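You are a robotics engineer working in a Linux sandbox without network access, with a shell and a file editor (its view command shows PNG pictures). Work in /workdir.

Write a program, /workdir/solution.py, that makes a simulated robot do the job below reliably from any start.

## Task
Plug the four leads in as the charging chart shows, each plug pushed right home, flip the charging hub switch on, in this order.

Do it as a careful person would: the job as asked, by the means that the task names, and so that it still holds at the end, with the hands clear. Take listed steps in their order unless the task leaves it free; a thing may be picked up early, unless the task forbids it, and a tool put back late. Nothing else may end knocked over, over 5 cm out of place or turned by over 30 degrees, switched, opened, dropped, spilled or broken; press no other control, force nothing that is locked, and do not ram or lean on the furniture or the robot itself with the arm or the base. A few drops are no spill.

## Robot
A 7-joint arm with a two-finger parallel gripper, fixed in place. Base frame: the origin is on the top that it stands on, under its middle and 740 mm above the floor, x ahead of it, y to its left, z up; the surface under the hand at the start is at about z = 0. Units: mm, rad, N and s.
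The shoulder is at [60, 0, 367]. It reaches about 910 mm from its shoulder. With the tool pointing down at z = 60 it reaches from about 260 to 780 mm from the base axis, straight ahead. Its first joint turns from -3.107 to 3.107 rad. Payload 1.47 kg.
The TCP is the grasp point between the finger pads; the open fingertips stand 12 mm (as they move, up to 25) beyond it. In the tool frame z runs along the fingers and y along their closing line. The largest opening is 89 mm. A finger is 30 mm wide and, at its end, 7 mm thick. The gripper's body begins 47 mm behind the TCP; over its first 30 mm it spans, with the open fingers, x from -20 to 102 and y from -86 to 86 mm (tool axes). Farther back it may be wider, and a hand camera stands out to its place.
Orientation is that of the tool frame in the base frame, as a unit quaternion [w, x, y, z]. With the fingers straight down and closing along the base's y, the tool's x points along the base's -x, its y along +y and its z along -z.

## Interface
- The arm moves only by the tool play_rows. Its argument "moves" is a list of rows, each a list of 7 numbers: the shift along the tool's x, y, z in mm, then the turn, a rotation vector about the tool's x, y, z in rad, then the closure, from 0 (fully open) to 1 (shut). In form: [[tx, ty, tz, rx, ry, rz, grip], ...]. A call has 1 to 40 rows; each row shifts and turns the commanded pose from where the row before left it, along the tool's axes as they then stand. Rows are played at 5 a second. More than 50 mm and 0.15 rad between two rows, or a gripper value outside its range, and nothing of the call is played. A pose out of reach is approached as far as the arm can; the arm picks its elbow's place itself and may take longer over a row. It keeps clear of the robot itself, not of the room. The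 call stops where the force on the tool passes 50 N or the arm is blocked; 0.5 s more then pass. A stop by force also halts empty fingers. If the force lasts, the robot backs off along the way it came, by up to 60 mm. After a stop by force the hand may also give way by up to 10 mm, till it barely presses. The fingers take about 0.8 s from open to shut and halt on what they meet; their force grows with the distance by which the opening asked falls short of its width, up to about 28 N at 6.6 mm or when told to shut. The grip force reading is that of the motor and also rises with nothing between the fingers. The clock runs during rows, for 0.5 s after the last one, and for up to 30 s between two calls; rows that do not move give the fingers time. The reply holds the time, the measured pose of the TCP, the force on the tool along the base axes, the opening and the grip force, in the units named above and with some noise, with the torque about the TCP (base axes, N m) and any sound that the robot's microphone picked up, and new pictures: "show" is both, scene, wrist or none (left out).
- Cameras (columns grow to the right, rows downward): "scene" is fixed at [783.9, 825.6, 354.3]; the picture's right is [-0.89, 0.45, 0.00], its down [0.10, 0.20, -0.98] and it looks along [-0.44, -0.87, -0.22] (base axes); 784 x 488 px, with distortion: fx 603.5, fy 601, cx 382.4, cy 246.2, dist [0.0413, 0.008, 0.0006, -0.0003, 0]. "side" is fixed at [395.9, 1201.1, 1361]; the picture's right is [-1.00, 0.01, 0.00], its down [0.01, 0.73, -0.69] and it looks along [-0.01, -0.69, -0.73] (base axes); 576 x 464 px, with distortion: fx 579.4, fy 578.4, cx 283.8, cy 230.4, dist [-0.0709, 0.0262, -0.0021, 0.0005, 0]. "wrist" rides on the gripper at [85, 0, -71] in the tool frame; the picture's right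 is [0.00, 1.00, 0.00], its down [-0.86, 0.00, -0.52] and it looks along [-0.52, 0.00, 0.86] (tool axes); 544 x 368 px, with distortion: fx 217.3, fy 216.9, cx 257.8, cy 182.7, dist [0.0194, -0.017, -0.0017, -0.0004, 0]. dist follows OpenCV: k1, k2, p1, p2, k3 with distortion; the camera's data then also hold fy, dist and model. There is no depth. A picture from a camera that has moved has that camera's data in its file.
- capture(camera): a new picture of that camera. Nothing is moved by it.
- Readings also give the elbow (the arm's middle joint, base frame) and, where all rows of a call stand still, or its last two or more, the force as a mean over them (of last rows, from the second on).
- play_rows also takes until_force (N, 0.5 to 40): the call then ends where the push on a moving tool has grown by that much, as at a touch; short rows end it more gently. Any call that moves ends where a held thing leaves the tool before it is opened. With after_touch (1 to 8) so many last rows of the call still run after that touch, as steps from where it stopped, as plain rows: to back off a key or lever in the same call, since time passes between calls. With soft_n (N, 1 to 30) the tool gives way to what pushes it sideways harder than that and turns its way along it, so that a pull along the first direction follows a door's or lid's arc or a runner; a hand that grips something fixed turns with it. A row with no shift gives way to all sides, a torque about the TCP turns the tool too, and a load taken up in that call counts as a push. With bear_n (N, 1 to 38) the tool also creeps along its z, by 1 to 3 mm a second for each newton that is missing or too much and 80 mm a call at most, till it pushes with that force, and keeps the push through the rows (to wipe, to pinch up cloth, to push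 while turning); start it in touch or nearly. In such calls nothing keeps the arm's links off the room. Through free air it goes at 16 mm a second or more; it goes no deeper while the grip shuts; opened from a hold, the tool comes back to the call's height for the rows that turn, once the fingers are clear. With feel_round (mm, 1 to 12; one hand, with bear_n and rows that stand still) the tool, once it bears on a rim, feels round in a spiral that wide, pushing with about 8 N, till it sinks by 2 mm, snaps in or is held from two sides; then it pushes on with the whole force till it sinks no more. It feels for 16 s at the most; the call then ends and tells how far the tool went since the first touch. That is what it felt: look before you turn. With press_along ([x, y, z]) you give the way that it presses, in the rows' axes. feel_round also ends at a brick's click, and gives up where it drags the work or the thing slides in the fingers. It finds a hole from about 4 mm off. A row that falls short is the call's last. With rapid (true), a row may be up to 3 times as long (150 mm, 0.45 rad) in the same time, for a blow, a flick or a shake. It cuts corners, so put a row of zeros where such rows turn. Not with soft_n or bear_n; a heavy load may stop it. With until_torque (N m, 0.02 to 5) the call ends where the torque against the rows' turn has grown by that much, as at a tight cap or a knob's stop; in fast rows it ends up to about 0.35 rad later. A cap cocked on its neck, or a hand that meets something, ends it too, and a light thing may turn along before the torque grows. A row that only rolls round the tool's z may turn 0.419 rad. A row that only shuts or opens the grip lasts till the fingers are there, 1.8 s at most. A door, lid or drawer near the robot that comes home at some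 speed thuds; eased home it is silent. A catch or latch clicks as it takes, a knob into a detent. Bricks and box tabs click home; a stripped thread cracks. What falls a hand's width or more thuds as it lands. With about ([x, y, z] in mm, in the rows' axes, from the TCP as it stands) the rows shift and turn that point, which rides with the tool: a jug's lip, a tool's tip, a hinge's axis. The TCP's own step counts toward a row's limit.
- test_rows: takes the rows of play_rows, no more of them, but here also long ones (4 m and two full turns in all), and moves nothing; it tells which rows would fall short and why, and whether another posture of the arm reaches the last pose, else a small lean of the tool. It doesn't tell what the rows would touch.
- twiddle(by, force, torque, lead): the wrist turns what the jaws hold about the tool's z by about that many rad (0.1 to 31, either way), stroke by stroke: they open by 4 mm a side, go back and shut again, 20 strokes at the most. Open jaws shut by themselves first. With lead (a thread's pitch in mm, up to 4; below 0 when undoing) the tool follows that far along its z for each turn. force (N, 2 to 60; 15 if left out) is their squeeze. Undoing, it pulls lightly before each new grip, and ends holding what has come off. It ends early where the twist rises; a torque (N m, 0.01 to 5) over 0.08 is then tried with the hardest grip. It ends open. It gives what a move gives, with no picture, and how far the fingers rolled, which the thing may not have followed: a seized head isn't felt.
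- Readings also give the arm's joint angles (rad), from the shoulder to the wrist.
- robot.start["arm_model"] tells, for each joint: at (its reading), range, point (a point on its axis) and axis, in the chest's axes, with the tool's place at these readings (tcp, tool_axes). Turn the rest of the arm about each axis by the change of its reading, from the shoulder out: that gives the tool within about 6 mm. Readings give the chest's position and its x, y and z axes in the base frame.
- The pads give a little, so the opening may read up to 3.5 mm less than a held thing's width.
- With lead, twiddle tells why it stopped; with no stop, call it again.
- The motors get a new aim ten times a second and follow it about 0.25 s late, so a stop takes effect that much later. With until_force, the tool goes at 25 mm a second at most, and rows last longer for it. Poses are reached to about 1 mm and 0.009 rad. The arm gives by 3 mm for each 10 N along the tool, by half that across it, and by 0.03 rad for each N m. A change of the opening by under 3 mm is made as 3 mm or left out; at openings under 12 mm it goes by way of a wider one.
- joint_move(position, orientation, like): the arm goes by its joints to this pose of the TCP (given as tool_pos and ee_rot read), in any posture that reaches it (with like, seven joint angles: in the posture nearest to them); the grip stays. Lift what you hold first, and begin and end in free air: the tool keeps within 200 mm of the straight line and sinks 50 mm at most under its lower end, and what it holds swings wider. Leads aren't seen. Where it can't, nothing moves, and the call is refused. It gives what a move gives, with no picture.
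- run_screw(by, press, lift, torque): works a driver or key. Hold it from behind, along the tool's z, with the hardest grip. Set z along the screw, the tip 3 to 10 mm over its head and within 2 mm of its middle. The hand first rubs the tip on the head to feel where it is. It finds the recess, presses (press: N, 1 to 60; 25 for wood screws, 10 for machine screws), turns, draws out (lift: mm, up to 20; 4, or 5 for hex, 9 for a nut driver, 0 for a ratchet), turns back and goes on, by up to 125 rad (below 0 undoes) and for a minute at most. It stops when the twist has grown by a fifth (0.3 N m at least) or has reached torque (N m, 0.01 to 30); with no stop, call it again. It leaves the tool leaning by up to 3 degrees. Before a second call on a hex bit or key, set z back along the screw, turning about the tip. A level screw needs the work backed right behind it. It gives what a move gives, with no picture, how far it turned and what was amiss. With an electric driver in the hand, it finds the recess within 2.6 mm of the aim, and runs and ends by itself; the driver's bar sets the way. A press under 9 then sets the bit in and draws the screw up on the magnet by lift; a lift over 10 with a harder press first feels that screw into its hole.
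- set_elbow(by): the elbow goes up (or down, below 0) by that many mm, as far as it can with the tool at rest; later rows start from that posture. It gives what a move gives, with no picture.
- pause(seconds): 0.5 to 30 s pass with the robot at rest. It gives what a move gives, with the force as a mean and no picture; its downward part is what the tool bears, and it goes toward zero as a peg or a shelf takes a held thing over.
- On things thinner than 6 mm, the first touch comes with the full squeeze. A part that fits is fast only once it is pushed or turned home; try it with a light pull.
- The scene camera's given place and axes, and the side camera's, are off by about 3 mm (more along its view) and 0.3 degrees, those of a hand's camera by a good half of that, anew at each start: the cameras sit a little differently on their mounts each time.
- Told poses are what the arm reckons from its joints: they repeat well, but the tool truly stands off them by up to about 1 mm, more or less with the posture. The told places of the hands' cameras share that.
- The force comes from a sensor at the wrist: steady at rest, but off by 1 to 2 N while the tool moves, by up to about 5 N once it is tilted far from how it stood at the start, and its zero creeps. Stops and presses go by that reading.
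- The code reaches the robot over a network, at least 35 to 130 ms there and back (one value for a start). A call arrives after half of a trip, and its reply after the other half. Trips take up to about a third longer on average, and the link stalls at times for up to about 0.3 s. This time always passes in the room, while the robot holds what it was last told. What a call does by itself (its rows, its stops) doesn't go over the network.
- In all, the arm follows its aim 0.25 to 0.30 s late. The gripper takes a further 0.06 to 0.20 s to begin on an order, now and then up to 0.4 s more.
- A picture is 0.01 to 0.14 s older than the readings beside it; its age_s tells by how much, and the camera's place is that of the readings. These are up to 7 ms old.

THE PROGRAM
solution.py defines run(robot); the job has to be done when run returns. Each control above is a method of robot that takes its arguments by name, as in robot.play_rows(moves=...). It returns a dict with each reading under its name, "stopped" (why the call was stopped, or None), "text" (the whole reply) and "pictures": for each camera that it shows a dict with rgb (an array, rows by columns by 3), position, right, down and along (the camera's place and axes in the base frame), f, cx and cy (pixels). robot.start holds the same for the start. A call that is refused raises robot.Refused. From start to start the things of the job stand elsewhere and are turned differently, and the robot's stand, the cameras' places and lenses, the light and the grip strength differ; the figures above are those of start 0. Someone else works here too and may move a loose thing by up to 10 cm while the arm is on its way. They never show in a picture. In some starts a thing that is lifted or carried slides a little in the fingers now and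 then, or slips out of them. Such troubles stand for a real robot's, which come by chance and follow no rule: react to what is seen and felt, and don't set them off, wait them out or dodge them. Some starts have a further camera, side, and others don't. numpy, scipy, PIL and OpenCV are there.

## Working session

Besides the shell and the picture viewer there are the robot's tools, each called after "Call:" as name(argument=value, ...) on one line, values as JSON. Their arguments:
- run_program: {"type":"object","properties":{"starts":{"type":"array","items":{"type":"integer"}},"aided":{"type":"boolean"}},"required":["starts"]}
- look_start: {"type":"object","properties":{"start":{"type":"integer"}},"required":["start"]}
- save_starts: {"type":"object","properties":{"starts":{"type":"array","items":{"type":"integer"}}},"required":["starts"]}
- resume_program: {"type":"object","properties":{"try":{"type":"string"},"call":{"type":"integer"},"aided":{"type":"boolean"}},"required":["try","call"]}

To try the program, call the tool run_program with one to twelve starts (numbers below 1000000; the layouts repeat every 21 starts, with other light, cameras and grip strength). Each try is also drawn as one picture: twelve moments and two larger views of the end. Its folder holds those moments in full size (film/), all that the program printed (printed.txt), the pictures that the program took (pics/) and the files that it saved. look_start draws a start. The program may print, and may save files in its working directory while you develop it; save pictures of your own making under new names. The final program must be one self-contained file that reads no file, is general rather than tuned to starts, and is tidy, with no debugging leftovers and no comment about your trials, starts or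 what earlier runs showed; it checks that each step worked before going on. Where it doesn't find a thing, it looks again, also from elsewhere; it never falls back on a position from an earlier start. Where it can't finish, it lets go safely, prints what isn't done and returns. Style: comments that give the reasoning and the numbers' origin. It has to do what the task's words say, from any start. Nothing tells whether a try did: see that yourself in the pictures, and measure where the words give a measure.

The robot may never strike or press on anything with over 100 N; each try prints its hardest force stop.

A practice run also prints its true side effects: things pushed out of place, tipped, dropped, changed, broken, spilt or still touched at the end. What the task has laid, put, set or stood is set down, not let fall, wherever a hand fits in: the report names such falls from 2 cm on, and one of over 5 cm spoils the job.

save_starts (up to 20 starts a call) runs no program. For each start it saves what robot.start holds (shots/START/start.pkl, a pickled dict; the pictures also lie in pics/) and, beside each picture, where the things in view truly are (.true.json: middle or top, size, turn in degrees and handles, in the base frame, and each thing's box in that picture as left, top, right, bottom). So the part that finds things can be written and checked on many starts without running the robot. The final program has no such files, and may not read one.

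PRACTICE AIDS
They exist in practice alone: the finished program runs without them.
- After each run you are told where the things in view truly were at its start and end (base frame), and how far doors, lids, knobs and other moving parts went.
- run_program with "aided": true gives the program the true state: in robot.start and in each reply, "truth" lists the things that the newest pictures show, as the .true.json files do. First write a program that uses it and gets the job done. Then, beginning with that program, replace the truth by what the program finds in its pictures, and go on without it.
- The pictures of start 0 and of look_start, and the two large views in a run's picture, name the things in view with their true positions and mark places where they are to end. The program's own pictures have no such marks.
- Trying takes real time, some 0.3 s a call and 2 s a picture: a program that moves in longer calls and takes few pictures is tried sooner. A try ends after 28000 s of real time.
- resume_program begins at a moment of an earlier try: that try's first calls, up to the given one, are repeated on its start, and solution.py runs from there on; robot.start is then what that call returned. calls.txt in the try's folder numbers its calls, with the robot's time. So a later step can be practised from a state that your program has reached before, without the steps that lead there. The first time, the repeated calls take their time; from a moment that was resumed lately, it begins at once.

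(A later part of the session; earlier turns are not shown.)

```bash
cd /workdir && cat src/g_job.py src/i_run.py
```

```text
# ---------------------------------------------------------------- getting about and looking

class Worker:
    """The arm with what it knows of the table: moves clear of things and takes pictures."""

    def __init__(self, robot):
        self.arm = Arm(robot)
        self.first_view = View(robot.start["pictures"]["wrist"])
        self.arm.camera_shift = camera_shift(self.first_view, self.arm)
        self.white = table_colour(self.first_view)
        self.station = None
        self.colours = []
        self.touches = [0.0]    # heights at which the table was felt; it is told to be at about 0

    def log(self, *words):
        pass

    @property
    def table(self):
        return float(np.median(self.touches))

    def look(self, tag=""):
        view = self.arm.look()
        if self.colours:
            paint(view, self.white, self.colours)
        return view

    def clearance(self, poses, gap=None, held=None):
        if self.station is None:    # nothing on the table is taller than the chart, 265
            return min(place[2] for place, _ in poses) - 290
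        return self.station.clearance(poses, self.arm.gap if gap is None else gap, held)

    def swing_is_clear(self, first, last):
        """Whether the hand stays clear while the joints go evenly from one posture to the other."""
        count = int(3 + np.abs(last - first).max() / 0.12)
        poses = [self.arm.kinematics.forward(joints)[:2] for joints in np.linspace(first, last, count)]
        places = np.array([place for place, _ in poses])
        lower = places[[0, -1], 2].min()
        # The robot refuses a swing that sinks by 50 or strays by 200.
        return (places[:, 2].min() > max(min(lower - 12, 130), lower - 45)
                and np.linalg.norm(places - np.linspace(places[0], places[-1], count), axis=1).max() < 180
                and self.clearance(poses) > min(25.0, self.clearance([poses[0], poses[-1]]) - 4))

    def stops(self, first, last, splits):
        """Postures that lead from the first to the last by clear swings; None if there are none."""
        if self.swing_is_clear(first, last):
            return [last]
        kinematics = self.arm.kinematics
        halfway = (kinematics.forward(first)[0] + kinematics.forward(last)[0]) / 2
        outward = -self.station.inward if self.station else np.zeros(3)
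        clear_of_foot = max(0.0, 300 - np.linalg.norm(halfway[:2])) * unit(halfway * [1, 1, 0])
        for up, out in ((40, 30), (130, 70), (200, 130), (260, 30)) if splits else ():
            middle = kinematics.nudged((first + last) / 2, halfway + up * UP + out * outward + clear_of_foot)
            if self.clearance([kinematics.forward(middle)[:2]]) > 15:
                before = self.stops(first, middle, splits - 1)
                after = before and self.stops(middle, last, splits - 1)
                if after:
                    return before + after
        return None

    def off_foot(self, place):
        """The way along the row that leads away from the robot's foot."""
        return self.station.left * np.sign(self.station.left @ place)

    def rise(self, height):
        """Lifts the hand; near the robot's foot it also moves off, or the elbow would have to fold too far."""
        near = max(0.0, 340 - np.linalg.norm(self.arm.aim[:2]))
        self.arm.shift(height * UP + (1.2 * near * self.off_foot(self.arm.aim) if self.station else 0))

    def travel(self, place, axes, may_flip=True):
        """Goes to a pose by the joints, so that the arm arrives in a known posture."""
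        arm = self.arm
        goal = arm.kinematics.posture(place, axes, may_flip)
        if goal is None or self.clearance([(place, axes)]) < 4:
            raise Trouble("out of reach")
        last = goal if goal[3] < FOLD else arm.kinematics.nudged(goal, place + 30 * UP)     # rows do the rest
        for rise in (0, 80, 110):
            if rise:
                self.rise(np.clip(450 - arm.place[2], 0, rise))
            stops = next(filter(None, (self.stops(arm.joints, last, splits) for splits in (1, 2, 3))), [])
            self.log("travel", rise, len(stops))
            try:
                for joints in stops:
                    arm.take_posture(*((place, axes) if joints is goal else arm.kinematics.forward(joints)[:2]), joints)
                    if arm.stopped:
                        self.log("travel stopped", arm.stopped)
                        break
            except arm.robot.Refused as e:
                self.log("refused", joints, arm.joints, str(e)[:150])
            line = [(place, axes)]
            if (stops and not arm.is_at(place, axes) and not arm.stopped
                    and self.clearance(along_path((arm.aim, arm.aim_axes), line)) > 6 and arm.reaches(line)):
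                arm.move(line)
            if arm.is_at(place, axes):
                return
            self.log("not there", goal, round(self.clearance(along_path((arm.aim, arm.aim_axes), line))), getattr(arm, "why", "")[:200])
        raise Trouble("no clear way for the arm")

    def rolls(self, place, angles):
        """Rolls about the plugs' way that ease the reach: the wrist comes nearer at far places and goes off at near ones."""
        return np.sign(self.station.left @ place) * np.sign(np.linalg.norm(place[:2]) - 450) * np.array(angles)

    def look_from(self, camera, turns, tag=""):
        """A picture with the camera at a place, in the first of the hand's turns that the arm can take."""
        for axes in turns:
            try:
                self.travel(camera - axes @ CAMERA_AT, axes)
            except Trouble:
                continue
            return self.look(tag)
        return None

    def look_at_row(self, left, out, up, lean, tag=""):
        """A picture toward the row from a place in its axes."""
        camera = self.station.at(left, out, up)
        turns = [tool_frame(self.station.yaw, lean, roll) for roll in self.rolls(camera, (0, 0.3, 0.6))]
        return self.look_from(camera, turns, tag)

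    # ---- learning the station

    def find_hub(self):
        """Looks down from several places till the hub shows, then measures its ports from the front."""
        stands = [None] + [(np.array([x, y, 450.0]), yaw) for x, y in ((360, 100), (360, -120), (480, 0), (360, 300))
                           for yaw in (-0.8, 0.3)]
        for stand in stands:
            self.station = None
            view = self.look_from(stand[0], [tool_frame(stand[1], -0.2)], "find") if stand else self.look("find")
            self.station = spot_hub(view) if view else None
            if self.station is None:
                continue
            for left, out, up in ((0, 165, 115), (50, 150, 100), (-50, 150, 130)):
                view = self.look_at_row(left, out, up, 0.5, "hub")
                measured = measure_hub(view, self.station) if view else None
                if measured:
                    self.station = measured
                    return
        raise Trouble("the hub was not found")

    def find_chart(self):
        """The chart leans behind the hub; its rows give the leads' colours and the docks' names."""
        for left, out, up in ((20, 15, 330), (-60, 25, 350), (100, 25, 350), (20, 70, 400), (-140, 50, 380), (190, 50, 380)):
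            view = self.look_at_row(left, out, up, 0.55, "chart")
            rows = read_chart(view, self.white) if view else None
            if rows:
                self.colours = [colour for colour, _ in rows]
                return [name for _, name in rows]
        raise Trouble("the chart could not be read")

    def find_docks(self, names):
        """Looks along the row on both sides of the hub till every name of the chart is found on a dock."""
        seen = []
        for left, out, up in ((260, 180, 130), (-260, 155, 135), (190, 200, 150), (-190, 180, 150),
                              (330, 160, 110), (-320, 150, 110)):
            view = self.look_at_row(left, out, up, 0.5 if left > 0 else 0.33, "docks")
            seen += spot_docks(view, self.station) if view else []
            scores = np.array([[likeness(name, dock.label) for name in names] for dock in seen]).reshape(-1, len(names))
            scores = np.where(scores == scores.max(1, keepdims=True), scores, 0)
            if len(seen) and scores.max(0).min() > 0.6:     # a wrong name matches by 0.5 at most, the right one by 0.8
                docks = [seen[k] for k in scores.argmax(0)]
                if min(np.linalg.norm(a.place - b.place) for a, b in itertools.combinations(docks, 2)) > 50:
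                    return docks
        raise Trouble("not all docks were found")

    def learn_station(self):
        self.find_hub()
        docks = self.find_docks(self.find_chart())
        hub = self.station
        # All sockets are level: where the docks' rays pass that height, the row's long line is found.
        level = hub.origin[2] + SOCKET_HEIGHT
        places = [d.seen_from + (d.place - d.seen_from) * (level - d.seen_from[2]) / (d.place[2] - d.seen_from[2]) for d in docks]
        lefts, outs, _ = hub.local(np.array(places + [hub.origin])).T
        station = self.station = Station(hub.origin * [1, 1, 0], hub.yaw + np.arctan(np.polyfit(lefts, outs, 1)[0]))
        station.ports = [Socket(f"hub port {k + 1}", WIDE, station.at(left, 0, SOCKET_HEIGHT)) for k, left in enumerate(PORTS_AT)]
        station.docks = docks
        for row, (port, dock) in enumerate(zip(station.ports, docks)):
            ray = dock.place - dock.seen_from
            dock.place = dock.seen_from + ray * ((station.origin - dock.seen_from) @ station.inward / (ray @ station.inward))
            dock.place[2] = SOCKET_HEIGHT
            dock.name = f"the dock of chart row {row + 1}"
            port.colour = dock.colour = row

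    # ---- finding the plugs

    def seated(self, socket):
        return Plug(socket.colour, socket.shape, socket.place - BODY / 2 * self.station.inward, self.station.yaw)

    def loose_plugs(self, view, colour):
        """The lead's plugs that are not in yet, as far as the picture shows them: {socket: plug}."""
        sockets = [s for s in self.station.sockets if s.colour == colour]

        def usable(points):
            left, out, _ = np.moveaxis(self.station.local(points), -1, 0)
            off_docks = np.min([np.abs(left - self.station.local(dock.place)[0]) for dock in self.station.docks], 0)
            ok = (out > 2) | ((out > -50) & (np.abs(left) > HUB_HALF) & (off_docks > 42))     # or in a gap of the row
            for socket in sockets:
                if socket.filled:
                    shown = view.on_plane(view.pixel(self.seated(socket).middle), points[0, 0], UP)
                    ok &= np.linalg.norm(points - shown, axis=-1) > 20
            return ok

        def cost(plugs):
            found = [plug for plug in plugs if plug]
            if len(found) == 2 and np.linalg.norm(found[0].middle - found[1].middle) < 11:
                return np.inf
            return sum(plug.misfit if plug else 0.4 for plug in plugs)

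        wanted = [s for s in sockets if not s.filled]
        options = [[plug.fitted([view]) for plug in spot_plugs(view, colour, s.shape, self.table, usable)]
                   + [None] for s in wanted]
        return {s: plug for s, plug in zip(wanted, min(itertools.product(*options), key=cost)) if plug}

    def survey(self, enough):
        """The loose plugs, {socket: (plug, view)}; looks from more places till enough are found."""
        found = {}
        wanted = [s for s in self.station.sockets if not s.filled]
        for left, out in ((0, 120), (0, 300), (230, 130), (-230, 120), (120, 60), (-120, 60)):
            view = self.look_at_row(left, out, 390, -0.3, "survey")
            for colour in {s.colour for s in wanted if s not in found} if view else ():
                seen = self.loose_plugs(view, colour)
                if len(seen) >= sum(s.colour == colour for s in found):
                    found.update({s: (plug, view) for s, plug in seen.items()})
            if enough(found) or len(found) == len(wanted):
                break
        return found

    def look_down_on(self, point, yaw, tag=""):
        """A close picture from straight above a point, if possible with the hand turned to yaw."""
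        ways = [yaw, *(self.station.yaw + np.array([0, -1.3, -2.2, 1.2])), yaw_of(point)]
        for height, lean, way in itertools.product((190, 270, 350), (-0.3, -0.05, 0.3), ways):
            view = self.look_from(np.r_[point[:2], height], [tool_frame(way, lean)], tag)
            if view:
                return view
        raise Trouble("no place to look from")

    def examine(self, socket, plug):
        """Finds a plug again from close above; someone may have moved it since it was seen."""
        for _ in range(3):
            view = self.look_down_on(plug.at(-BODY - 5), plug.yaw, "top")
            seen = min(filter(None, (self.loose_plugs(view, socket.colour).get(socket), plug.fitted([view]))),
                       key=lambda seen: seen.misfit + 0.1 * (np.linalg.norm(seen.middle - plug.middle) > 30))
            if seen.shown < 0.5:    # a poor outline may be due to cables nearby, but its colour has to be there
                break
            self.log("top", seen)
            if np.linalg.norm(seen.middle - plug.middle) < 30:
                return self.measure(seen, view), view
            plug = seen
        raise Trouble("the plug is not where it was seen")

    def measure(self, plug, view):
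        """The plug's pose with its dip, from two more pictures to either side: a bent cable may lift its rear."""
        arm, views = self.arm, [view]
        place, axes = view.tool
        for side in (1, -1):
            for aside in (95, 60):
                pose = [(place + side * aside * heading(plug.yaw + np.pi / 2), axes)]
                if self.clearance(along_path((arm.aim, arm.aim_axes), pose)) > 8 and arm.reaches(pose):
                    arm.move(pose)
                    views.append(self.look("side"))
                    break
        tilted = plug.fitted(views, (0, 1, 2, 3, 5))
        self.log("stereo", tilted)
        if len(views) > 1 and tilted.misfit < 0.2 and abs(tilted.dip) > 0.06:   # a level plug reads 0.04 at most
            return tilted.resting(self.table, tilted.dip).fitted([view])
        return plug

    def underpass(self, plug, view, overview, length):
        """The last spot within that length where a plug's cable runs under a lead to the hub's other side; else None.

        Carried off over such a lead, the plug would hook its cable round it, and the two would pull each other taut."""
        sides = {dock.colour: self.station.local(dock.place)[0] > 0 for dock in self.station.docks}
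        others = {s.colour for s in self.station.sockets if s.filled and sides[s.colour] != sides[plug.colour]}
        close, seen_at = view, np.inf
        for spot, other in itertools.product(follow_cable([view, overview], plug, self.table, length)[::-1], others):
            if (patch_at(spot.view, other, spot.point, 6) > 0.5).sum() > 25:
                if spot.view is view:
                    close = view
                elif seen_at - spot.run > 60:       # only a close picture tells which is on top
                    close, seen_at = self.look_down_on(spot.point, spot.yaw, "cross"), spot.run
                if runs_under(close, spot.point, plug.colour, other):
                    return spot._replace(view=close)
        return None

    def stands_out(self, socket, view):
        """How far a socket's plug stands out from home in a picture; None if there is no plug."""
        seated = self.seated(socket)
        plug = seated.fitted([view])
        out, aside, _ = (seated.place - plug.place) @ seated.axes
        self.log("check", socket.name, out, aside, plug.misfit)
        # One that has dropped to the table seems, from the camera's side, to stand out by more than its tip.
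        in_line = abs(aside) < 4 and abs(wrap(plug.yaw - seated.yaw)) < 0.3
        return out if plug.misfit < 0.35 and in_line and out < socket.shape.tip + 1.5 else None


def run(robot):
    job, switched = Job(robot), False
    try:
        job.learn_station()
        switched = job.plug_all() and job.switch_on()       # the hub stays off unless every plug is home
    except (Trouble, robot.Refused) as trouble:
        print(f"Stopped: {trouble}.")
    job.withdraw()
    if not switched:
        sockets = job.station.sockets if job.station else []
        missing = [f"the plug of {socket.name}" for socket in sockets if not socket.home] if sockets else ["all plugs"]
        print("Not done: " + ", ".join(missing + ["the hub's switch"]) + ".")
```

```bash
cd /workdir && sed -n 1,290p src/h_work.py
```

```text
# ---------------------------------------------------------------- the job

ATTEMPTS = 60           # for all plugs together; each needs one, and one more for each time that it is laid out
LEAD_REACH = 370.0      # a plug can lie this far from its lead's other socket: 440 of cable, less the bends
PULL_LIMIT = 4.5        # a carry stops at this pull; a plug may come out of its socket from 5 N on
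FLAT = 1.0              # a plug that lies flat is gripped to within this of its width
GRIP_PUSH = 19.0        # pushed harder than about 27 N, a plug slides in the fingers
FULL_PUSH = 44.0        # plugs need 35 N and some for friction; the robot stops by itself at 50
SAG = 0.7               # a held plug hangs about this much lower than reckoned
ROLLS = (0.0, 0.25, 0.45, 0.6, 0.75)    # of the hand about a plug's axis, where it cannot reach upright
# Where to try, left and up, when the tip meets the face: a honeycomb, as a socket takes a tip from 1.3 off.
SEARCH = ((0, 0), (0, 2), (0, -2), (-1.8, 1), (1.8, 1), (-1.8, -1), (1.8, -1),
          (0, 4), (-1.8, 3), (1.8, 3), (0, -4), (-1.8, -3), (1.8, -3))


class Job(Worker):

    # ---- taking and laying down

    def can_take(self, grasp):
        return (self.clearance([grasp.raised(0), grasp.raised(HOVER / 2)], grasp.opening) > 2
                and self.clearance([grasp.raised(HOVER)], grasp.opening) > 8
                and self.arm.kinematics.posture(*grasp.raised(HOVER)) is not None)

    def lower_fingers(self, grasp, stand_off):
        """Lowers the open fingers till they feel the table; they may end that much above it."""
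        arm = self.arm
        arm.opening = grasp.opening
        arm.move([grasp.raised(HOVER), grasp.raised(45)])
        arm.move([grasp.raised(18)], until_force=3)
        self.settle(grasp.raised(16))
        arm.shift(-21 * UP, step=4, until_force=2.5)
        felt = arm.place[2] - grasp.place[2] + grasp.table + 0.7        # the arm gives by that much at the touch
        self.log("touch", (arm.place - grasp.place) @ frame(grasp.yaw), arm.force, arm.stopped)
        if abs(felt - self.table) < 2:
            self.touches.append(felt)
        elif felt - self.table > stand_off:
            arm.move([grasp.raised(HOVER)])
            raise Trouble("a finger landed on something")
        arm.shift(0.7 * UP)

    def shut_flat(self, high):
        """Shuts the fingers that much above the table and presses the plug flat on it. Gives the tool's pose."""
        arm, floor = self.arm, self.arm.place[2]
        if high:
            arm.shift(high * UP)
        place, axes = arm.place, arm.axes
        arm.grip(0.0)
        self.log("gap", arm.gap, high)
        # The pads hold a plug as it lay, even by its corners, until it slides between them: at about 27 N.
        for force in (24, 34) if high else ():
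            arm.shift(-(high + 18) * UP, step=0.7, until_force=force)
            arm.shift(6 * UP)
            arm.shift(-9 * UP, step=2, until_force=2.5)
            self.log("pressed", arm.gap, force, arm.place[2] - floor)
            place = np.r_[place[:2], arm.place[2] + 0.5]
            if arm.place[2] < floor + 1.5:
                break
        return place, axes

    def let_go(self, opening):
        self.arm.grip(opening)
        self.arm.shift(-22 * self.arm.axes[:, 2])
        self.rise(45)

    def lower_and_let_go(self, rise=0.7):
        self.arm.shift(-(self.arm.place[2] - self.table) * UP, until_force=2.5)
        self.arm.shift(rise * UP)
        self.let_go(self.arm.gap + 9)

    def lift(self, grasp, plug, view):
        """Lifts what is held; from under a lead it is first drawn out backward."""
        front = np.linalg.norm(plug.place[:2] - grasp.point[:2]) + plug.shape.tip
        ahead = plane_grid(np.r_[plug.at(plug.shape.tip)[:2], self.table + 8], -heading(plug.yaw),
                           heading(plug.yaw + np.pi / 2), np.arange(-2, min(max(front - 10, 16), 36)), np.arange(-13, 14))
        away = (grasp.place + 6 * UP - (min(front, 45) + 12) * heading(plug.yaw), grasp.axes)
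        if (view.sample(view.leads, ahead) * plug.beside(view, ahead)).sum() > 20 and self.clearance([away]) > 3:
            self.log("draw out")
            self.arm.move([away], until_force=PULL_LIMIT)
        return self.arm.shift((grasp.place[2] + CARRY - 5 - self.arm.aim[2]) * UP, until_force=PULL_LIMIT)

    def anchor(self, socket):
        """The socket that holds the other end of this socket's lead; None while that end is loose."""
        return next((s for s in self.station.sockets if s.colour == socket.colour and s.filled and s is not socket), None)

    def open_places(self, socket, plug, pivot, by_cable, least, overview):
        """Shifts and spins of the hand, best first, that bring a plug to free table with its cable straight behind it.

        Pushed back into its own cable a plug ends up tilted, so it is drawn away from a pivot on that cable.
        By the cable, the fingers hold the pivot itself and the plug is dragged along behind."""
        station, anchor = self.station, self.anchor(socket)
        clutter = overview.leads - 0.6 * overview.layers[plug.colour] + 0.15 * (1 - overview.free)
        options = []
        for reach, way in itertools.product(least + np.array([0, 25, 50, 85, 130, 190, 260]), np.arange(16) * np.pi / 8):
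            shift = reach * heading(way)
            line = (plug.middle - pivot.point + (-shift if by_cable else shift)) * [1, 1, 0]
            yaw = pivot.yaw + wrap(yaw_of(line) - pivot.yaw)
            if by_cable:
                middle, spin = pivot.point + shift + pivot.run * unit(line), yaw - pivot.yaw
                slack, taut = 2 * (pivot.run + least - np.linalg.norm(line)), (pivot.point + shift, pivot.run)
            else:
                middle, spin = plug.middle + shift, yaw - plug.yaw
                slack, taut = pivot.run + 10 - np.linalg.norm(line), (middle, 0)
            around = plane_grid(np.r_[middle[:2], self.table + 2], heading(yaw), heading(yaw + np.pi / 2),
                                np.arange(-36, 29, 2), np.arange(-26, 27, 2))
            (left, out, _), radius = station.local(middle), np.linalg.norm(middle[:2])
            limits = [80 - out, out - 320, 330 - radius, radius - 700]
            if anchor:      # on its own socket's side of the anchor, the cable need not cross itself again
                start, end = station.local(anchor.place)[0], station.local(socket.place)[0]
                limits += [np.linalg.norm(taut[0] - anchor.place) + taut[1] - LEAD_REACH, 0.1 * (30 - np.sign(end - start) * (left - start))]
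            cost = (4 * overview.sample(clutter, around).sum() + 5 * np.maximum(limits, 0).sum()
                    + 2 * max(slack, 0) + 0.2 * reach + 12 * abs(spin) + 100 * by_cable * max(abs(spin) - 1.2, 0)
                    + 150 * max(0.0, 1.0 - abs(wrap(yaw - yaw_of(middle) - 1.6))))      # there the last joint's range ends
            most = 1.6 if by_cable else 2.8
            options.append((cost, shift, np.clip(spin, -most, most), Grasp(middle - 6 * heading(yaw), yaw, plug.shape.width, 3.0, self.table)))
        return [option[1:] for option in sorted(options, key=lambda option: option[0])]

    def lay_down(self, socket, plug, pivot, by_cable, least, overview, roll=0.0):
        """Carries what is held to a place where the plug can be taken well, rolls it if asked, and lets go."""
        arm = self.arm
        tips = arm.aim + (finger_reach(arm.gap) - 8) * arm.aim_axes[:, 2]
        for shift, spin, next_grasp in self.open_places(socket, plug, pivot, by_cable, least, overview)[:50]:
            rolled = turn(spin * UP) @ turn(roll * heading(plug.yaw))
            over = tips + shift + rolled @ (arm.aim - tips)
            down = over - (tips[2] - self.table - 8 - 14 * abs(roll)) * UP
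            # Coming down on a slope takes up the cable that was lifted, which would else arch behind the plug.
            poses = [(place, rolled @ arm.aim_axes) for place in (over - (0 if by_cable else 30) * heading(plug.yaw + spin), down + 12 * UP, down)]
            if (self.clearance(along_path((arm.aim, arm.aim_axes), poses)[1:]) > 2 and self.can_take(next_grasp)
                    and arm.reaches(poses)):
                self.log("lay down", self.station.axes @ shift, spin, roll, pivot.run)
                arm.move(poses[:2], until_force=PULL_LIMIT)
                break
        else:
            self.log("no place", arm.joints, arm.why[:300])
        self.lower_and_let_go(0.7 + 4 * abs(roll))

    def take_anyhow(self, socket, plug, spots):
        """Shuts the fingers on the best of these (spot, cost) that they fit at; gives the grasp and its spot."""
        tilts = ((0, 0), (0.2, 0), (-0.2, 0), (0.4, 0), (-0.4, 0), (0, 0.2), (0, -0.2))
        options, barred = [], []
        for (spot, cost), spare, flip, (lean, roll) in itertools.product(spots, (5, 3), (0, np.pi), tilts):
            if roll and (spot.run or spare > 3):        # rolled fingers don't get low enough for a cable
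                continue
            low_corner = -25 * lean * heading(spot.yaw + flip)      # leaning fingers pinch with that corner only
            grasp = Grasp(spot.point - low_corner, spot.yaw + flip, CABLE if spot.run else plug.width, spare, self.table, lean, roll)
            cost += grasp.litter(spot.view, plug) + flip + 5 - spare + 15 * abs(lean) + 30 * abs(roll)
            cost += 15 * sum(np.linalg.norm(grasp.point - tried) < 12 for tried in socket.tried)
            options.append((cost, grasp, spot))
        for cost, grasp, spot in sorted(options, key=lambda option: option[0]):
            if len(barred) > 4 or any(grasp.is_like(other) for other in barred) or not self.can_take(grasp):
                continue
            self.log("lay out", cost, round(grasp.width), np.linalg.norm(grasp.point - plug.place))
            socket.tried.append(grasp.point)
            self.arm.opening = grasp.opening
            try:
                self.travel(*grasp.raised(HOVER))
            except Trouble:
                barred.append(grasp)
                continue
            self.lower_fingers(grasp, 7.0)
            self.shut_flat(0.0)
            if self.arm.gap > 1.5:
                return grasp, spot
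            self.let_go(grasp.opening)
            raise Trouble("the fingers caught nothing")
        raise Trouble("the hand does not fit at the plug")

    def draw_from_under(self, socket, plug, under, views):
        """Takes the cable beyond the lead that it runs under, and pulls till the plug has come through."""
        cable = follow_cable([under.view, *views], plug, self.table, under.run + 130)
        _, spot = self.take_anyhow(socket, plug, [(spot, 0.2 * spot.run) for spot in cable if spot.run > under.run + 20])
        self.arm.shift((CARRY - 5) * UP, until_force=PULL_LIMIT)
        # The plug trails from the crossing, and the lead on top of it is dragged along for a while.
        self.lay_down(socket, plug.moved(under.point - plug.middle), spot, True, 70.0, views[-1])

    def lay_out(self, socket, plug, view, overview):
        """Takes a plug that lies badly wherever the fingers fit, by its body or its cable, and lays it in the open."""
        cable = follow_cable([view, overview], plug, self.table, 260)
        spots = [(Spot(plug.at(-back), plug.yaw, 0, view), 0.3 * abs(back - HOLD_AT)) for back in (HOLD_AT, 4, 12, 27)]
        spots += [(spot, 6 + 0.15 * spot.run + 40 * bool(plug.roll)) for spot in cable[1:]]
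        grasp, spot = self.take_anyhow(socket, plug, spots)
        start, gap, roll = self.arm.aim, self.arm.gap, 0.0
        rolled = not spot.run and not plug.shape.round and 8 < gap and abs(gap - plug.shape.width) > FLAT
        if rolled:
            # On edge or cornerwise: a straightened cable rights it. If not, it is rolled over, each way in turn.
            roll = (0.0, 0.7, -0.7)[socket.tumbles % 3]
            socket.tumbles += 1
        self.lift(grasp, plug, view)
        moved = (self.arm.aim - start) * [1, 1, 0]
        by_cable, run = spot.run > 80, spot.run + (190 if rolled else 100)  # a shorter end of cable carries its plug stiffly
        if by_cable:
            pivot = spot._replace(point=spot.point + moved)
        else:
            last = min(cable or [Spot(plug.middle, plug.yaw, 0, view)], key=lambda spot: abs(spot.run - run))
            lost = max(spot.run + 70 - last.run, 0)     # where the cable was lost from sight, it is taken to go straight on
            pivot = Spot(last.point - lost * heading(last.yaw), last.yaw, last.run + lost, view)
        self.lay_down(socket, plug.moved(moved), pivot, by_cable, 90.0 if rolled else 45.0, overview, roll)

    def put_back(self, socket, held, overview):
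        """Lays a held plug on free table, to be taken afresh."""
        arm = self.arm
        if arm.gap < 3:
            return self.let_go(held.shape.width + 9)
        arm.shift((self.table + CARRY - held.front(arm)[2]) * UP, until_force=PULL_LIMIT)
        plug = held.plug(arm)
        upright = held.tool_pose(plug.place, frame(plug.yaw))
        for out in (0, 60, 120, 180):       # a hand that is rolled to reach far has to come nearer first
            pose = upright[0] - out * unit(plug.place * [1, 1, 0]), upright[1]
            if self.clearance([pose]) > 2 and arm.reaches([pose]):
                arm.move([pose], until_force=PULL_LIMIT)
                break
        plug = held.plug(arm)
        anchor = self.anchor(socket)
        behind = plug.at(-140) if anchor is None else (plug.at(-140) + anchor.place - 120 * self.station.inward) / 2
        line = (plug.middle - behind) * [1, 1, 0]
        pivot = Spot(behind, plug.yaw + wrap(yaw_of(line) - plug.yaw), np.linalg.norm(line), overview)
        self.lay_down(socket, plug, pivot, False, 0.0, overview)

    # ---- carrying and pushing home

    def before(self, socket, held, out, left=0.0, up=0.0, roll=0.0):
        """The tool's pose with the plug's tip that far out from its socket."""
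        front = socket.place + np.array([left, out + held.shape.tip, up + self.table + SAG]) @ self.station.axes
        return held.tool_pose(front, frame(self.station.yaw, roll))

    def route(self, socket, held, start):
        """A clear way that the arm can follow from the lifted plug to its socket, the roll and the tip's last distance."""
        short = wrap(self.station.yaw - yaw_of(start[1] @ held.axes[:, 0]))
        # The last joint turns against the yaw; where its range ends, the hand goes round the long way.
        sweeps = sorted((short, short - np.sign(short) * 2 * np.pi), key=lambda sweep: max(abs(self.arm.joints[6] - sweep), 3.0))
        cramped = bool(np.linalg.norm(socket.place[:2]) < 330)  # there the camera comes close to the robot's foot
        rolls = self.rolls(socket.place, ROLLS if held.shape.round else ROLLS[:1])
        detours = [-wide * self.station.inward for wide in (0, 70, 140)] + [90 * self.off_foot(socket.place)] * cramped
        for sweep, roll, out in itertools.product(sweeps, rolls, (10, 6, 3) if cramped else (10,)):
            over = self.before(socket, held, out if cramped else out + 4, up=CARRY - SOCKET_HEIGHT, roll=roll)
            ends = [over, self.before(socket, held, out, roll=roll)]
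            half = turn(sweep / 2 * UP) @ start[1]
            for by in detours:
                poses = [(start[0] + by, start[1]), ((start[0] + over[0]) / 2 + by, half), (over[0] + by, over[1])] + ends
                if self.clearance(along_path(start, poses[:-1]), held.shape.width, held.points()) < 4:
                    continue
                if self.arm.reaches([start] + poses + [self.before(socket, held, -held.shape.tip - 22, roll=roll)]):
                    self.log("route", np.degrees(sweep), roll, out, self.station.axes @ by)
                    return poses, roll, out
        raise Trouble("no way to the socket")

    def settle(self, pose):
        """Moves till the measured pose is the one asked for: pushes leave the robot's aim a little off."""
        arm = self.arm
        arm.move([pose], step=10)
        for _ in range(2):
            miss = pose[0] - arm.place
            if np.linalg.norm(miss) < 0.8:
                break
            arm.shift(0.7 * miss)

    def push(self, limit, play, give_up):
        """Pushes inward in small steps till the snap or the limit, then eases off; gives way to side loads by up to play."""
        arm, inward, rest = self.arm, self.station.inward, self.arm.force
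        across = self.station.axes[[0, 2]]
        # The arm gives by 0.3 mm for each newton at 500 from its shoulder, and by the lever's square elsewhere.
        gain = 0.2 * min(np.linalg.norm((arm.place - arm.kinematics.points[1])[:2]) / 500, 1.1) ** 2
        first = arm.place
        arm.shift(22 * inward, step=2, until_force=4)
        for _ in range(22):
            force, stray = arm.force - rest, across @ (arm.place - first)
            push = -force @ inward
            self.log("  push", round(self.station.local(arm.place)[1], 1), self.station.axes @ force, stray, arm.sounds)
            if arm.heard("snap") or push > limit or give_up(push):
                break
            give = np.clip(gain * across @ force, -play - stray, play - stray)
            arm.shift(2.5 * inward + np.clip(give, -1.0, 1.0) @ across)
        arm.move([(arm.place, arm.aim_axes)], step=8)

    def enter(self, socket, held, roll, out):
        """Gets the tip into its socket, trying round it where it meets the face, and pushes as the grip allows."""
        arm = self.arm

        def depth():
            return (held.front(arm) - socket.place) @ self.station.inward + held.shape.tip

        def stuck(push):    # a tip that has entered goes on by 2 mm or more as the push grows to 11 N
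            depths.append(depth())
            return depths[-1] > held.shape.tip + 3 or (push > 11 and not entered())

        def entered():
            return arm.heard("snap") or depths[-1] > min(depths[0] + 1.3, 2.5)
```

```bash
cd /workdir && sed -n 290,570p src/h_work.py; cat dev_job.py dev_rec.py
```

```text
        for left, up in SEARCH:
            self.settle(self.before(socket, held, min(out, 6), left, up, roll))
            arm.sounds, depths = "", []
            self.log("try", left, up, self.station.local(arm.place)[1] + depth())
            self.push(GRIP_PUSH, 3.0, stuck)
            if entered():
                if not arm.heard("snap"):   # easing off has freed the side loads that jam a plug
                    self.log("caught")
                    self.push(GRIP_PUSH + 3, 3.0, stuck)
                return
        self.settle(self.before(socket, held, out, roll=roll))
        raise Trouble("the tip did not find its socket")

    def push_from_behind(self, socket):
        """Pushes a plug that sticks in its socket by its shoulders, with the fingers either side of the cable."""
        arm, station = self.arm, self.station
        behind = socket.place + self.table * UP - (socket.shape.tip + BODY + 5 + FINGER_HALF) * station.inward
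        arm.grip(socket.shape.width + 9)
        for roll, lean in itertools.product(self.rolls(socket.place, ROLLS), (0.06, LEAN, -0.08)):
            axes = tool_frame(station.yaw, lean, roll)
            place = behind - (finger_reach(0) - 7.5) * axes[:, 2]
            if np.linalg.norm(place - arm.place) > 55:
                try:
                    self.travel(place + 55 * UP, axes)
                except Trouble:
                    continue
            if arm.reaches([(place - 3 * station.inward, axes), (place + 40 * station.inward, axes)]):
                break
        else:
            raise Trouble("no room behind the plug")
        self.log("behind", roll, lean)
        arm.move([(place, axes)], until_force=6)
        self.settle((place, axes))
        arm.grip(7.0)       # the strain relief is 7 thick at the body
        if arm.gap > 9.5:
            raise Trouble("the fingers did not get behind the plug")
        self.look("behind")
        arm.sounds = ""
        self.push(FULL_PUSH, 1.5, lambda push: station.local(arm.place)[1] < BODY + FINGER_HALF - 6)
        arm.shift(-2 * station.inward)

    def check_hold(self, held, tag):
        """Makes sure that the plug sits in the fingers as it did; gives the picture."""
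        arm = self.arm
        for again in range(3):
            if again:       # what lies behind the plug may have misled the last picture
                step = 8 * UP - 30 * self.station.inward
                arm.shift(step if self.clearance([(arm.aim + step, arm.aim_axes)]) > 4 else 10 * UP, until_force=PULL_LIMIT)
            view = self.look(tag)
            slide = held.slide(view)
            self.log("slide", slide, arm.gap)
            # A plug that sits well shows its ends within 4 pixels of these offsets, whatever the light.
            if np.abs(slide - [-0.7, -1.3]).max() < 5 and arm.gap > held.shape.width - 3:
                return view
        raise Trouble("the plug has slipped")

    def pick_up(self, socket, plug, view):
        """Takes a plug for plugging in; None if it does not lie well for that."""
        arm = self.arm
        grasps = [Grasp(plug.at(-HOLD_AT), plug.yaw, plug.shape.width, spare, self.table) for spare in (5.0, 3.0)]
        litter = [grasp.litter(view, plug) for grasp in grasps]
        self.log("litter", np.array(litter))
        grasp = grasps[1] if litter[0] > litter[1] + 3 else grasps[0]
        if min(litter) > 10 or plug.misfit > 0.2 or plug.roll or socket.failures % 4 == 3 or not self.can_take(grasp):
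            return None
        arm.opening = grasp.opening
        try:
            self.travel(*grasp.raised(HOVER), may_flip=np.linalg.norm(socket.place[:2]) < 620)
        except Trouble:
            return None
        again = plug.fitted([self.look("hover")])
        self.log("hover", again)
        if again.misfit > 0.3 or np.linalg.norm(again.middle - plug.middle) > 12:
            raise Trouble("the plug has been moved")
        # The slanting view shifts a raised plug along its length, so that comes from the view from above.
        rise = (again.place - plug.place) @ heading(plug.yaw)
        if rise > 4:
            return None
        high = bool(plug.dip) * (plug.at(-HOLD_AT)[2] - self.table - plug.shape.height / 2 + 1)
        plug = again.moved(-rise * heading(plug.yaw)).resting(self.table, 0.0)
        for lean in (LEAN, LEAST_LEAN):
            grasp = Grasp(plug.at(-HOLD_AT), plug.yaw, plug.shape.width, (grasp.opening - grasp.width) / 2, self.table, lean)
            try:
                self.route(socket, Held(plug, grasp.place, grasp.axes), grasp.raised(CARRY - 5))
                break
            except Trouble:
                pass
        else:
            return None
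        self.lower_fingers(grasp, 2.5)
        pose = self.shut_flat(high)
        if arm.gap > grasp.width + FLAT:    # held by its corners: each mm too much is about 2.5 that one edge stands up
            high = min(2.5 * (arm.gap - grasp.width), 7.0)
            arm.grip(grasp.opening)
            arm.move([grasp.raised(0)])
            pose = self.shut_flat(high)
        if abs(arm.gap - grasp.width) > FLAT:
            self.let_go(grasp.opening + 2)
            return None
        self.lift(grasp, plug, view)
        return Held(plug, *pose)

    def plug_in(self, socket, plug, overview):
        arm = self.arm
        plug, view = self.examine(socket, plug)
        # While the lead's other end is loose, that end comes through by itself from under what lies farther off.
        under = socket.drawn < 3 and self.underpass(plug, view, overview, 330 if self.anchor(socket) else 130)
        if under:
            self.log("under", under.run, self.station.local(under.point))
            socket.drawn += 1
            return self.draw_from_under(socket, plug, under, [view, overview])
        held = self.pick_up(socket, plug, view)
        if held is None:
            socket.failures += 1
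            return self.lay_out(socket, plug, view, overview)
        self.held = held
        try:
            self.check_hold(held, "lifted")
            poses, roll, out = self.route(socket, held, (arm.aim, arm.aim_axes))
            if not arm.move(poses, until_force=PULL_LIMIT):
                self.log(arm.stopped, arm.force)
                raise Trouble("the lead is caught")
            view = self.check_hold(held, "ready")
            # Seen between the fingers the socket's side offset is exact; its height is better known from the table.
            seen = spot_socket(view, self.station, socket, 4.5)
            aside = 0.0 if seen is None else np.clip((seen - socket.place) @ self.station.left, -2.5, 2.5)
            self.log("seen", None if seen is None else self.station.axes @ (seen - socket.place))
            socket.place = socket.place + aside * self.station.left
            self.enter(socket, held, roll, out)
        except Trouble:
            self.look("trouble")
            self.put_back(socket, held, overview)
            raise
        socket.filled, socket.pushes = True, 0
        self.finish(socket, arm.heard("snap"))

    def finish(self, socket, snapped=False):
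        """Pushes a plug that sticks in its socket right home, unless it has snapped in already, and leaves it."""
        try:
            if not snapped:
                socket.pushes += 1
                self.push_from_behind(socket)
            # One that twice takes the full push without a sound is taken to be home, if the last look agrees.
            socket.home = self.arm.heard("snap") or socket.pushes > 1
            self.log("finish", socket.name, socket.home)
        finally:
            self.let_go(socket.shape.width + 9)
            self.arm.sounds = ""

    # ---- the whole job

    def check(self, sockets):
        """Looks down on plugs that should be in, and notes those that are out or not right home."""
        for group in ([s for s in sockets if s in self.station.ports],
                      [s for s in sockets if self.station.local(s.place)[0] > HUB_HALF],
                      [s for s in sockets if self.station.local(s.place)[0] < -HUB_HALF]):
            if not group:
                continue
            left = self.station.local(np.mean([s.place for s in group], 0))[0]
            views = (self.look_at_row(left - back * np.sign(left), out, up, 0.0, "check")
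                     for back, out, up in ((0, 125, 200), (60, 130, 220), (120, 140, 260)))
            outs = {}
            for view in filter(None, views):
                outs.update({socket: self.stands_out(socket, view) for socket in group})
                group = [socket for socket in group if outs[socket] is None or outs[socket] > 3.5]
                if not group:
                    break
            for socket, out in outs.items():
                if socket in group:
                    socket.filled, socket.home = out is not None, False

    def next_plug(self, last):
        """Goes lead by lead, those next to the row first, since later cables pass over them.

        The hub's end goes first: that is the shorter way, and it doesn't take a cable across itself."""
        sockets = self.station.sockets
        begun = [s for s in sockets if not s.filled and s.failures < 5 and last and s.colour == last.colour]
        found = self.survey(lambda found: bool(begun) and all(s in found for s in begun))
        if not found:
            raise Trouble("no loose plug is in sight")

        def cost(socket):
            plug, view = found[socket]
            litter = Grasp(plug.at(-HOLD_AT), plug.yaw, plug.shape.width, 3.0, self.table).litter(view, plug)
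            row = plane_grid(self.station.at(0, -8, HUB_TOP), self.station.left, self.station.inward,
                             np.arange(-380, 380, 2.0), np.arange(0, 8, 2.0))
            draped = (view.sample(view.layers[socket.colour], row) > 0.8).sum() > 3
            lead = [found[s][0] for s in found if s.colour == socket.colour]
            ahead = [self.station.axes @ (other.middle - socket.place) for other in lead if other is not plug]
            buries = any(abs(left) < 45 and out < 130 for left, out, _ in ahead)    # its cable would hang over the other plug
            return (0.5 * min(litter, 100) + 100 * plug.misfit + 30 * max(socket.failures - 4, 0) - 100 * draped
                    - 200 * (socket in begun) - 30 * (socket in self.station.ports) + 60 * buries
                    + 0.6 * np.mean([self.station.local(other.middle)[1] for other in lead]))

        socket = min(found, key=cost)
        self.log("next", socket.name, {s.name[-7:]: round(cost(s)) for s in found})
        return socket, *found[socket]

    def holding(self):
        return self.arm.opening == 0 and self.arm.gap > 1.5

    def plug_all(self):
        """True once all eight plugs have snapped home and are seen to be so."""
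        sockets, last = self.station.sockets, None
        self.arm.grip(WIDE.width + 10)
        for _ in range(ATTEMPTS):
            socket = None
            try:
                if self.arm.heard("pop") or all(s.home for s in sockets):
                    self.arm.sounds = ""
                    self.check([s for s in sockets if s.filled])
                    if all(s.home for s in sockets):
                        return True
                short = [s for s in sockets if s.filled and not s.home and s.pushes < 5]
                if short:
                    self.check(short[:1])
                    if short[0].filled:
                        self.finish(short[0])
                elif all(s.filled for s in sockets):
                    break
                else:
                    socket, plug, overview = self.next_plug(last)
                    last = socket
                    self.plug_in(socket, plug, overview)
            except (Trouble, self.arm.robot.Refused, ValueError, IndexError) as trouble:    # the last two: a hopeless fit
                self.log("TROUBLE", trouble if isinstance(trouble, Trouble) else __import__("traceback").format_exc())
                if socket:
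                    socket.failures += 1
                if self.holding():
                    self.lower_and_let_go()
        return False

    def rocker_shown(self, tag):
        """How many pixels of the red rocker the camera sees."""
        view = self.look(tag)
        tint = chroma(cv2.GaussianBlur(view.rgb, (0, 0), 0.7), self.white)
        red = (np.abs(np.angle(tint)) < 0.25) & (np.abs(tint) > 0.45)
        corners = np.array(list(itertools.product((-14, 14), (-18, 18), (-8, 4)))) + SWITCH_AT
        shown = inside(view.pixel(corners @ self.station.axes + self.station.origin), np.argwhere(red)[:, ::-1]) > 0
        self.log("rocker", shown.sum())
        return shown.sum()

    def switch_on(self):
        """Presses the rocker's raised near end down with the edge of the shut fingers; True once it stays down."""
        arm = self.arm
        arm.grip(0.0)
        axes = tool_frame(self.station.yaw, 0.4)
        place = self.station.at(*SWITCH_AT + [0, 9, 1 + self.table]) - axes @ [FINGER_HALF, 0, finger_reach(0)]
        clear = place + 60 * UP - 40 * self.station.inward, axes
        self.travel(*clear)
        off = self.rocker_shown("switch0")
        for out in (0, 2, -1.5, 3.5):       # pressing this end again can never switch it off
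            arm.move([(place + 15 * UP, axes)])
            self.settle((place + 5 * UP - out * self.station.inward, axes))
            arm.sounds, rest = "", arm.force[2]
            arm.shift(-10 * UP, step=0.5, until_force=1.5)
            touch = arm.place[2]
            for _ in range(24):
                push, sunk = arm.force[2] - rest, touch - arm.place[2]
                self.log("switch", self.station.axes @ (arm.place - place), arm.force, arm.sounds)
                # Its end sinks by 3 and clicks on the way; it may need 35 N, and is at its stop when the push grows again.
                if push > 40 or (push > 8 and sunk > 1.5 and arm.heard("click")):
                    break
                arm.shift(-1.2 * UP)
            arm.move([(place + 15 * UP, axes), clear])
            if self.rocker_shown("switch1") > 1.15 * off:   # tipped toward the camera, it shows 30 % more
                return True
        return False

    def withdraw(self):
        """Sets down what is held and takes the hand clear of everything."""
        if self.holding():
            self.lower_and_let_go()
        if self.arm.place[2] < 200:
            self.rise(200 - self.arm.place[2])
NAMES=['orange','teal','red','purple']
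COL=[.85*np.exp(1j*np.radians(25)),.67*np.exp(1j*np.radians(-173.6)),1.05*np.exp(1j*np.radians(-.6)),.51*np.exp(1j*np.radians(-107))]
def tplug(t):
    sh={'wide':WIDE,'narrow':NARROW,'round':ROUND}[t['name'].split()[1]]; yaw=np.radians(t['yaw']+90)
    return Plug(NAMES.index(t['name'].split()[0]),sh,np.array(t['centre'],float)+({'wide':15.5,'narrow':17,'round':15}[sh.name]-15)*heading(yaw),yaw)
class Dev(Job):
    def log(s,*w):
        r=s.arm.robot; o=[]
        for x in w:
            if isinstance(x,Plug):
                t=r.truth.get(f'{NAMES[x.colour]} {x.shape.name} plug'); 
                x=f"<{NAMES[x.colour]} {x.shape.name} {s.station.local(x.middle)[:2].round()} yaw {np.degrees(wrap(x.yaw)):.0f} mis {x.misfit:.2f}"+(f" roll {np.degrees(x.roll):.0f} dip {np.degrees(x.dip):.0f} up {x.middle[2]-x.shape.rest(x.roll,x.dip):.1f}" if x.roll or x.dip else '')+(f" | err {((x.place-tplug(t).place)@x.axes).round(1)} tilt {t['tilt']} z {t['foot_top_z']}>" if t else '>')
            elif isinstance(x,np.ndarray): x=str(x.astype(float).round(2 if np.abs(np.nan_to_num(x)).max()<4 else 1).tolist()).replace(",","")
            elif isinstance(x,float): x=round(float(x),2)
            elif isinstance(x,str) and x.startswith('stopped'): x='STOP '+x[15:40]
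            o.append(str(x))
        with open('dev.txt','a') as f: f.write(f"{r.n:4d} {r.last['time_s']:6.1f} "+' '.join(o)+'\n')
    def look(s,tag=''):
        r=s.arm.robot; r.tag=tag; r.extra=dict(shift=s.arm.camera_shift,held=(lambda h:h and (h.colour,h.shape.name,h.place,h.axes))(getattr(s,'held',None)))
        v=Job.look(s,tag); s.log('pic',r.k-1,tag)
        if tag in('lifted','ready'):
            h=s.held; t=r.truth.get(f'{NAMES[h.colour]} {h.shape.name} plug')
            if t: A=s.arm.axes@h.axes; s.log('true',(np.array(t['centre'])-h.front(s.arm))@A+[{'wide':15.5,'narrow':17,'round':15}[h.shape.name],0,0],90-t['tilt'],'UPSIDE' if not h.shape.round and heading(np.radians(t['yaw']+90))@A[:,0]<0 else '')
        return v
ATTEMPTS=40
def run(robot):
    r=Rec(robot); j=Dev(r); a=j.arm; ok=None; np.random.seed(1)
    try:
        j.learn_station(); st=j.station
        if 'charging hub switch' in r.truth:
            sw=np.array(r.truth['charging hub switch']['centre'],float); sw[2]=0; T=Station(sw+60*U_+46*N_,-np.pi/4)
            j.log('station',np.degrees(st.yaw),*[T.local(s.place) for s in st.sockets[::3]+st.docks],[d.shape.name for d in st.docks])
        for s,n in zip(st.sockets,'port1 port2 port3 port4 baby tooth face night'.split()): s.name=n
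        ok=j.plug_all() and j.switch_on(); j.withdraw(); j.look_at_row(0,120,390,-.3,'end')
        print(ok,[s.name for s in st.sockets if not s.home],sum(s.failures for s in st.sockets))
    except Exception:
        import traceback; j.log(traceback.format_exc()); print('CRASH')


# ======== development only ========
import pickle
class Rec:
    def __init__(s,robot):
        s._r=robot; s.start=robot.start; s.Refused=robot.Refused; s.log=[]; s.tag=''; s.last=robot.start; s.truth={}; s.n=0; s.k=0; s.extra=None
        s._t(robot.start)
    def _t(s,rep):
        for t in rep.get('truth') or []: s.truth[t['name']]=t
    def __getattr__(s,name):
        f=getattr(s._r,name)
        def g(**k):
            s.n+=1
            rep=f(**k); s._t(rep)
            if 'tool_pos' in rep: s.last=rep
            if name=='capture':
                pic=dict(rep['pictures'][k['camera']]); pic['rgb']=cv2.imencode('.png',np.asarray(pic['rgb']),[cv2.IMWRITE_PNG_COMPRESSION,1])[1]
                e=dict(tag=s.tag,n=s.n,cam=k['camera'],pic=pic,p=s.last['tool_pos'],q=s.last['ee_rot'],gap=s.last['finger_gap'],truth=rep.get('truth'),t=s.last['time_s'],extra=s.extra); s.k+=1
                with open('log.pkl','ab') as fh: pickle.dump(e,fh)
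            return rep
        return g
U_=np.array([.70711,.70711,0]);N_=np.array([-.70711,.70711,0])
```

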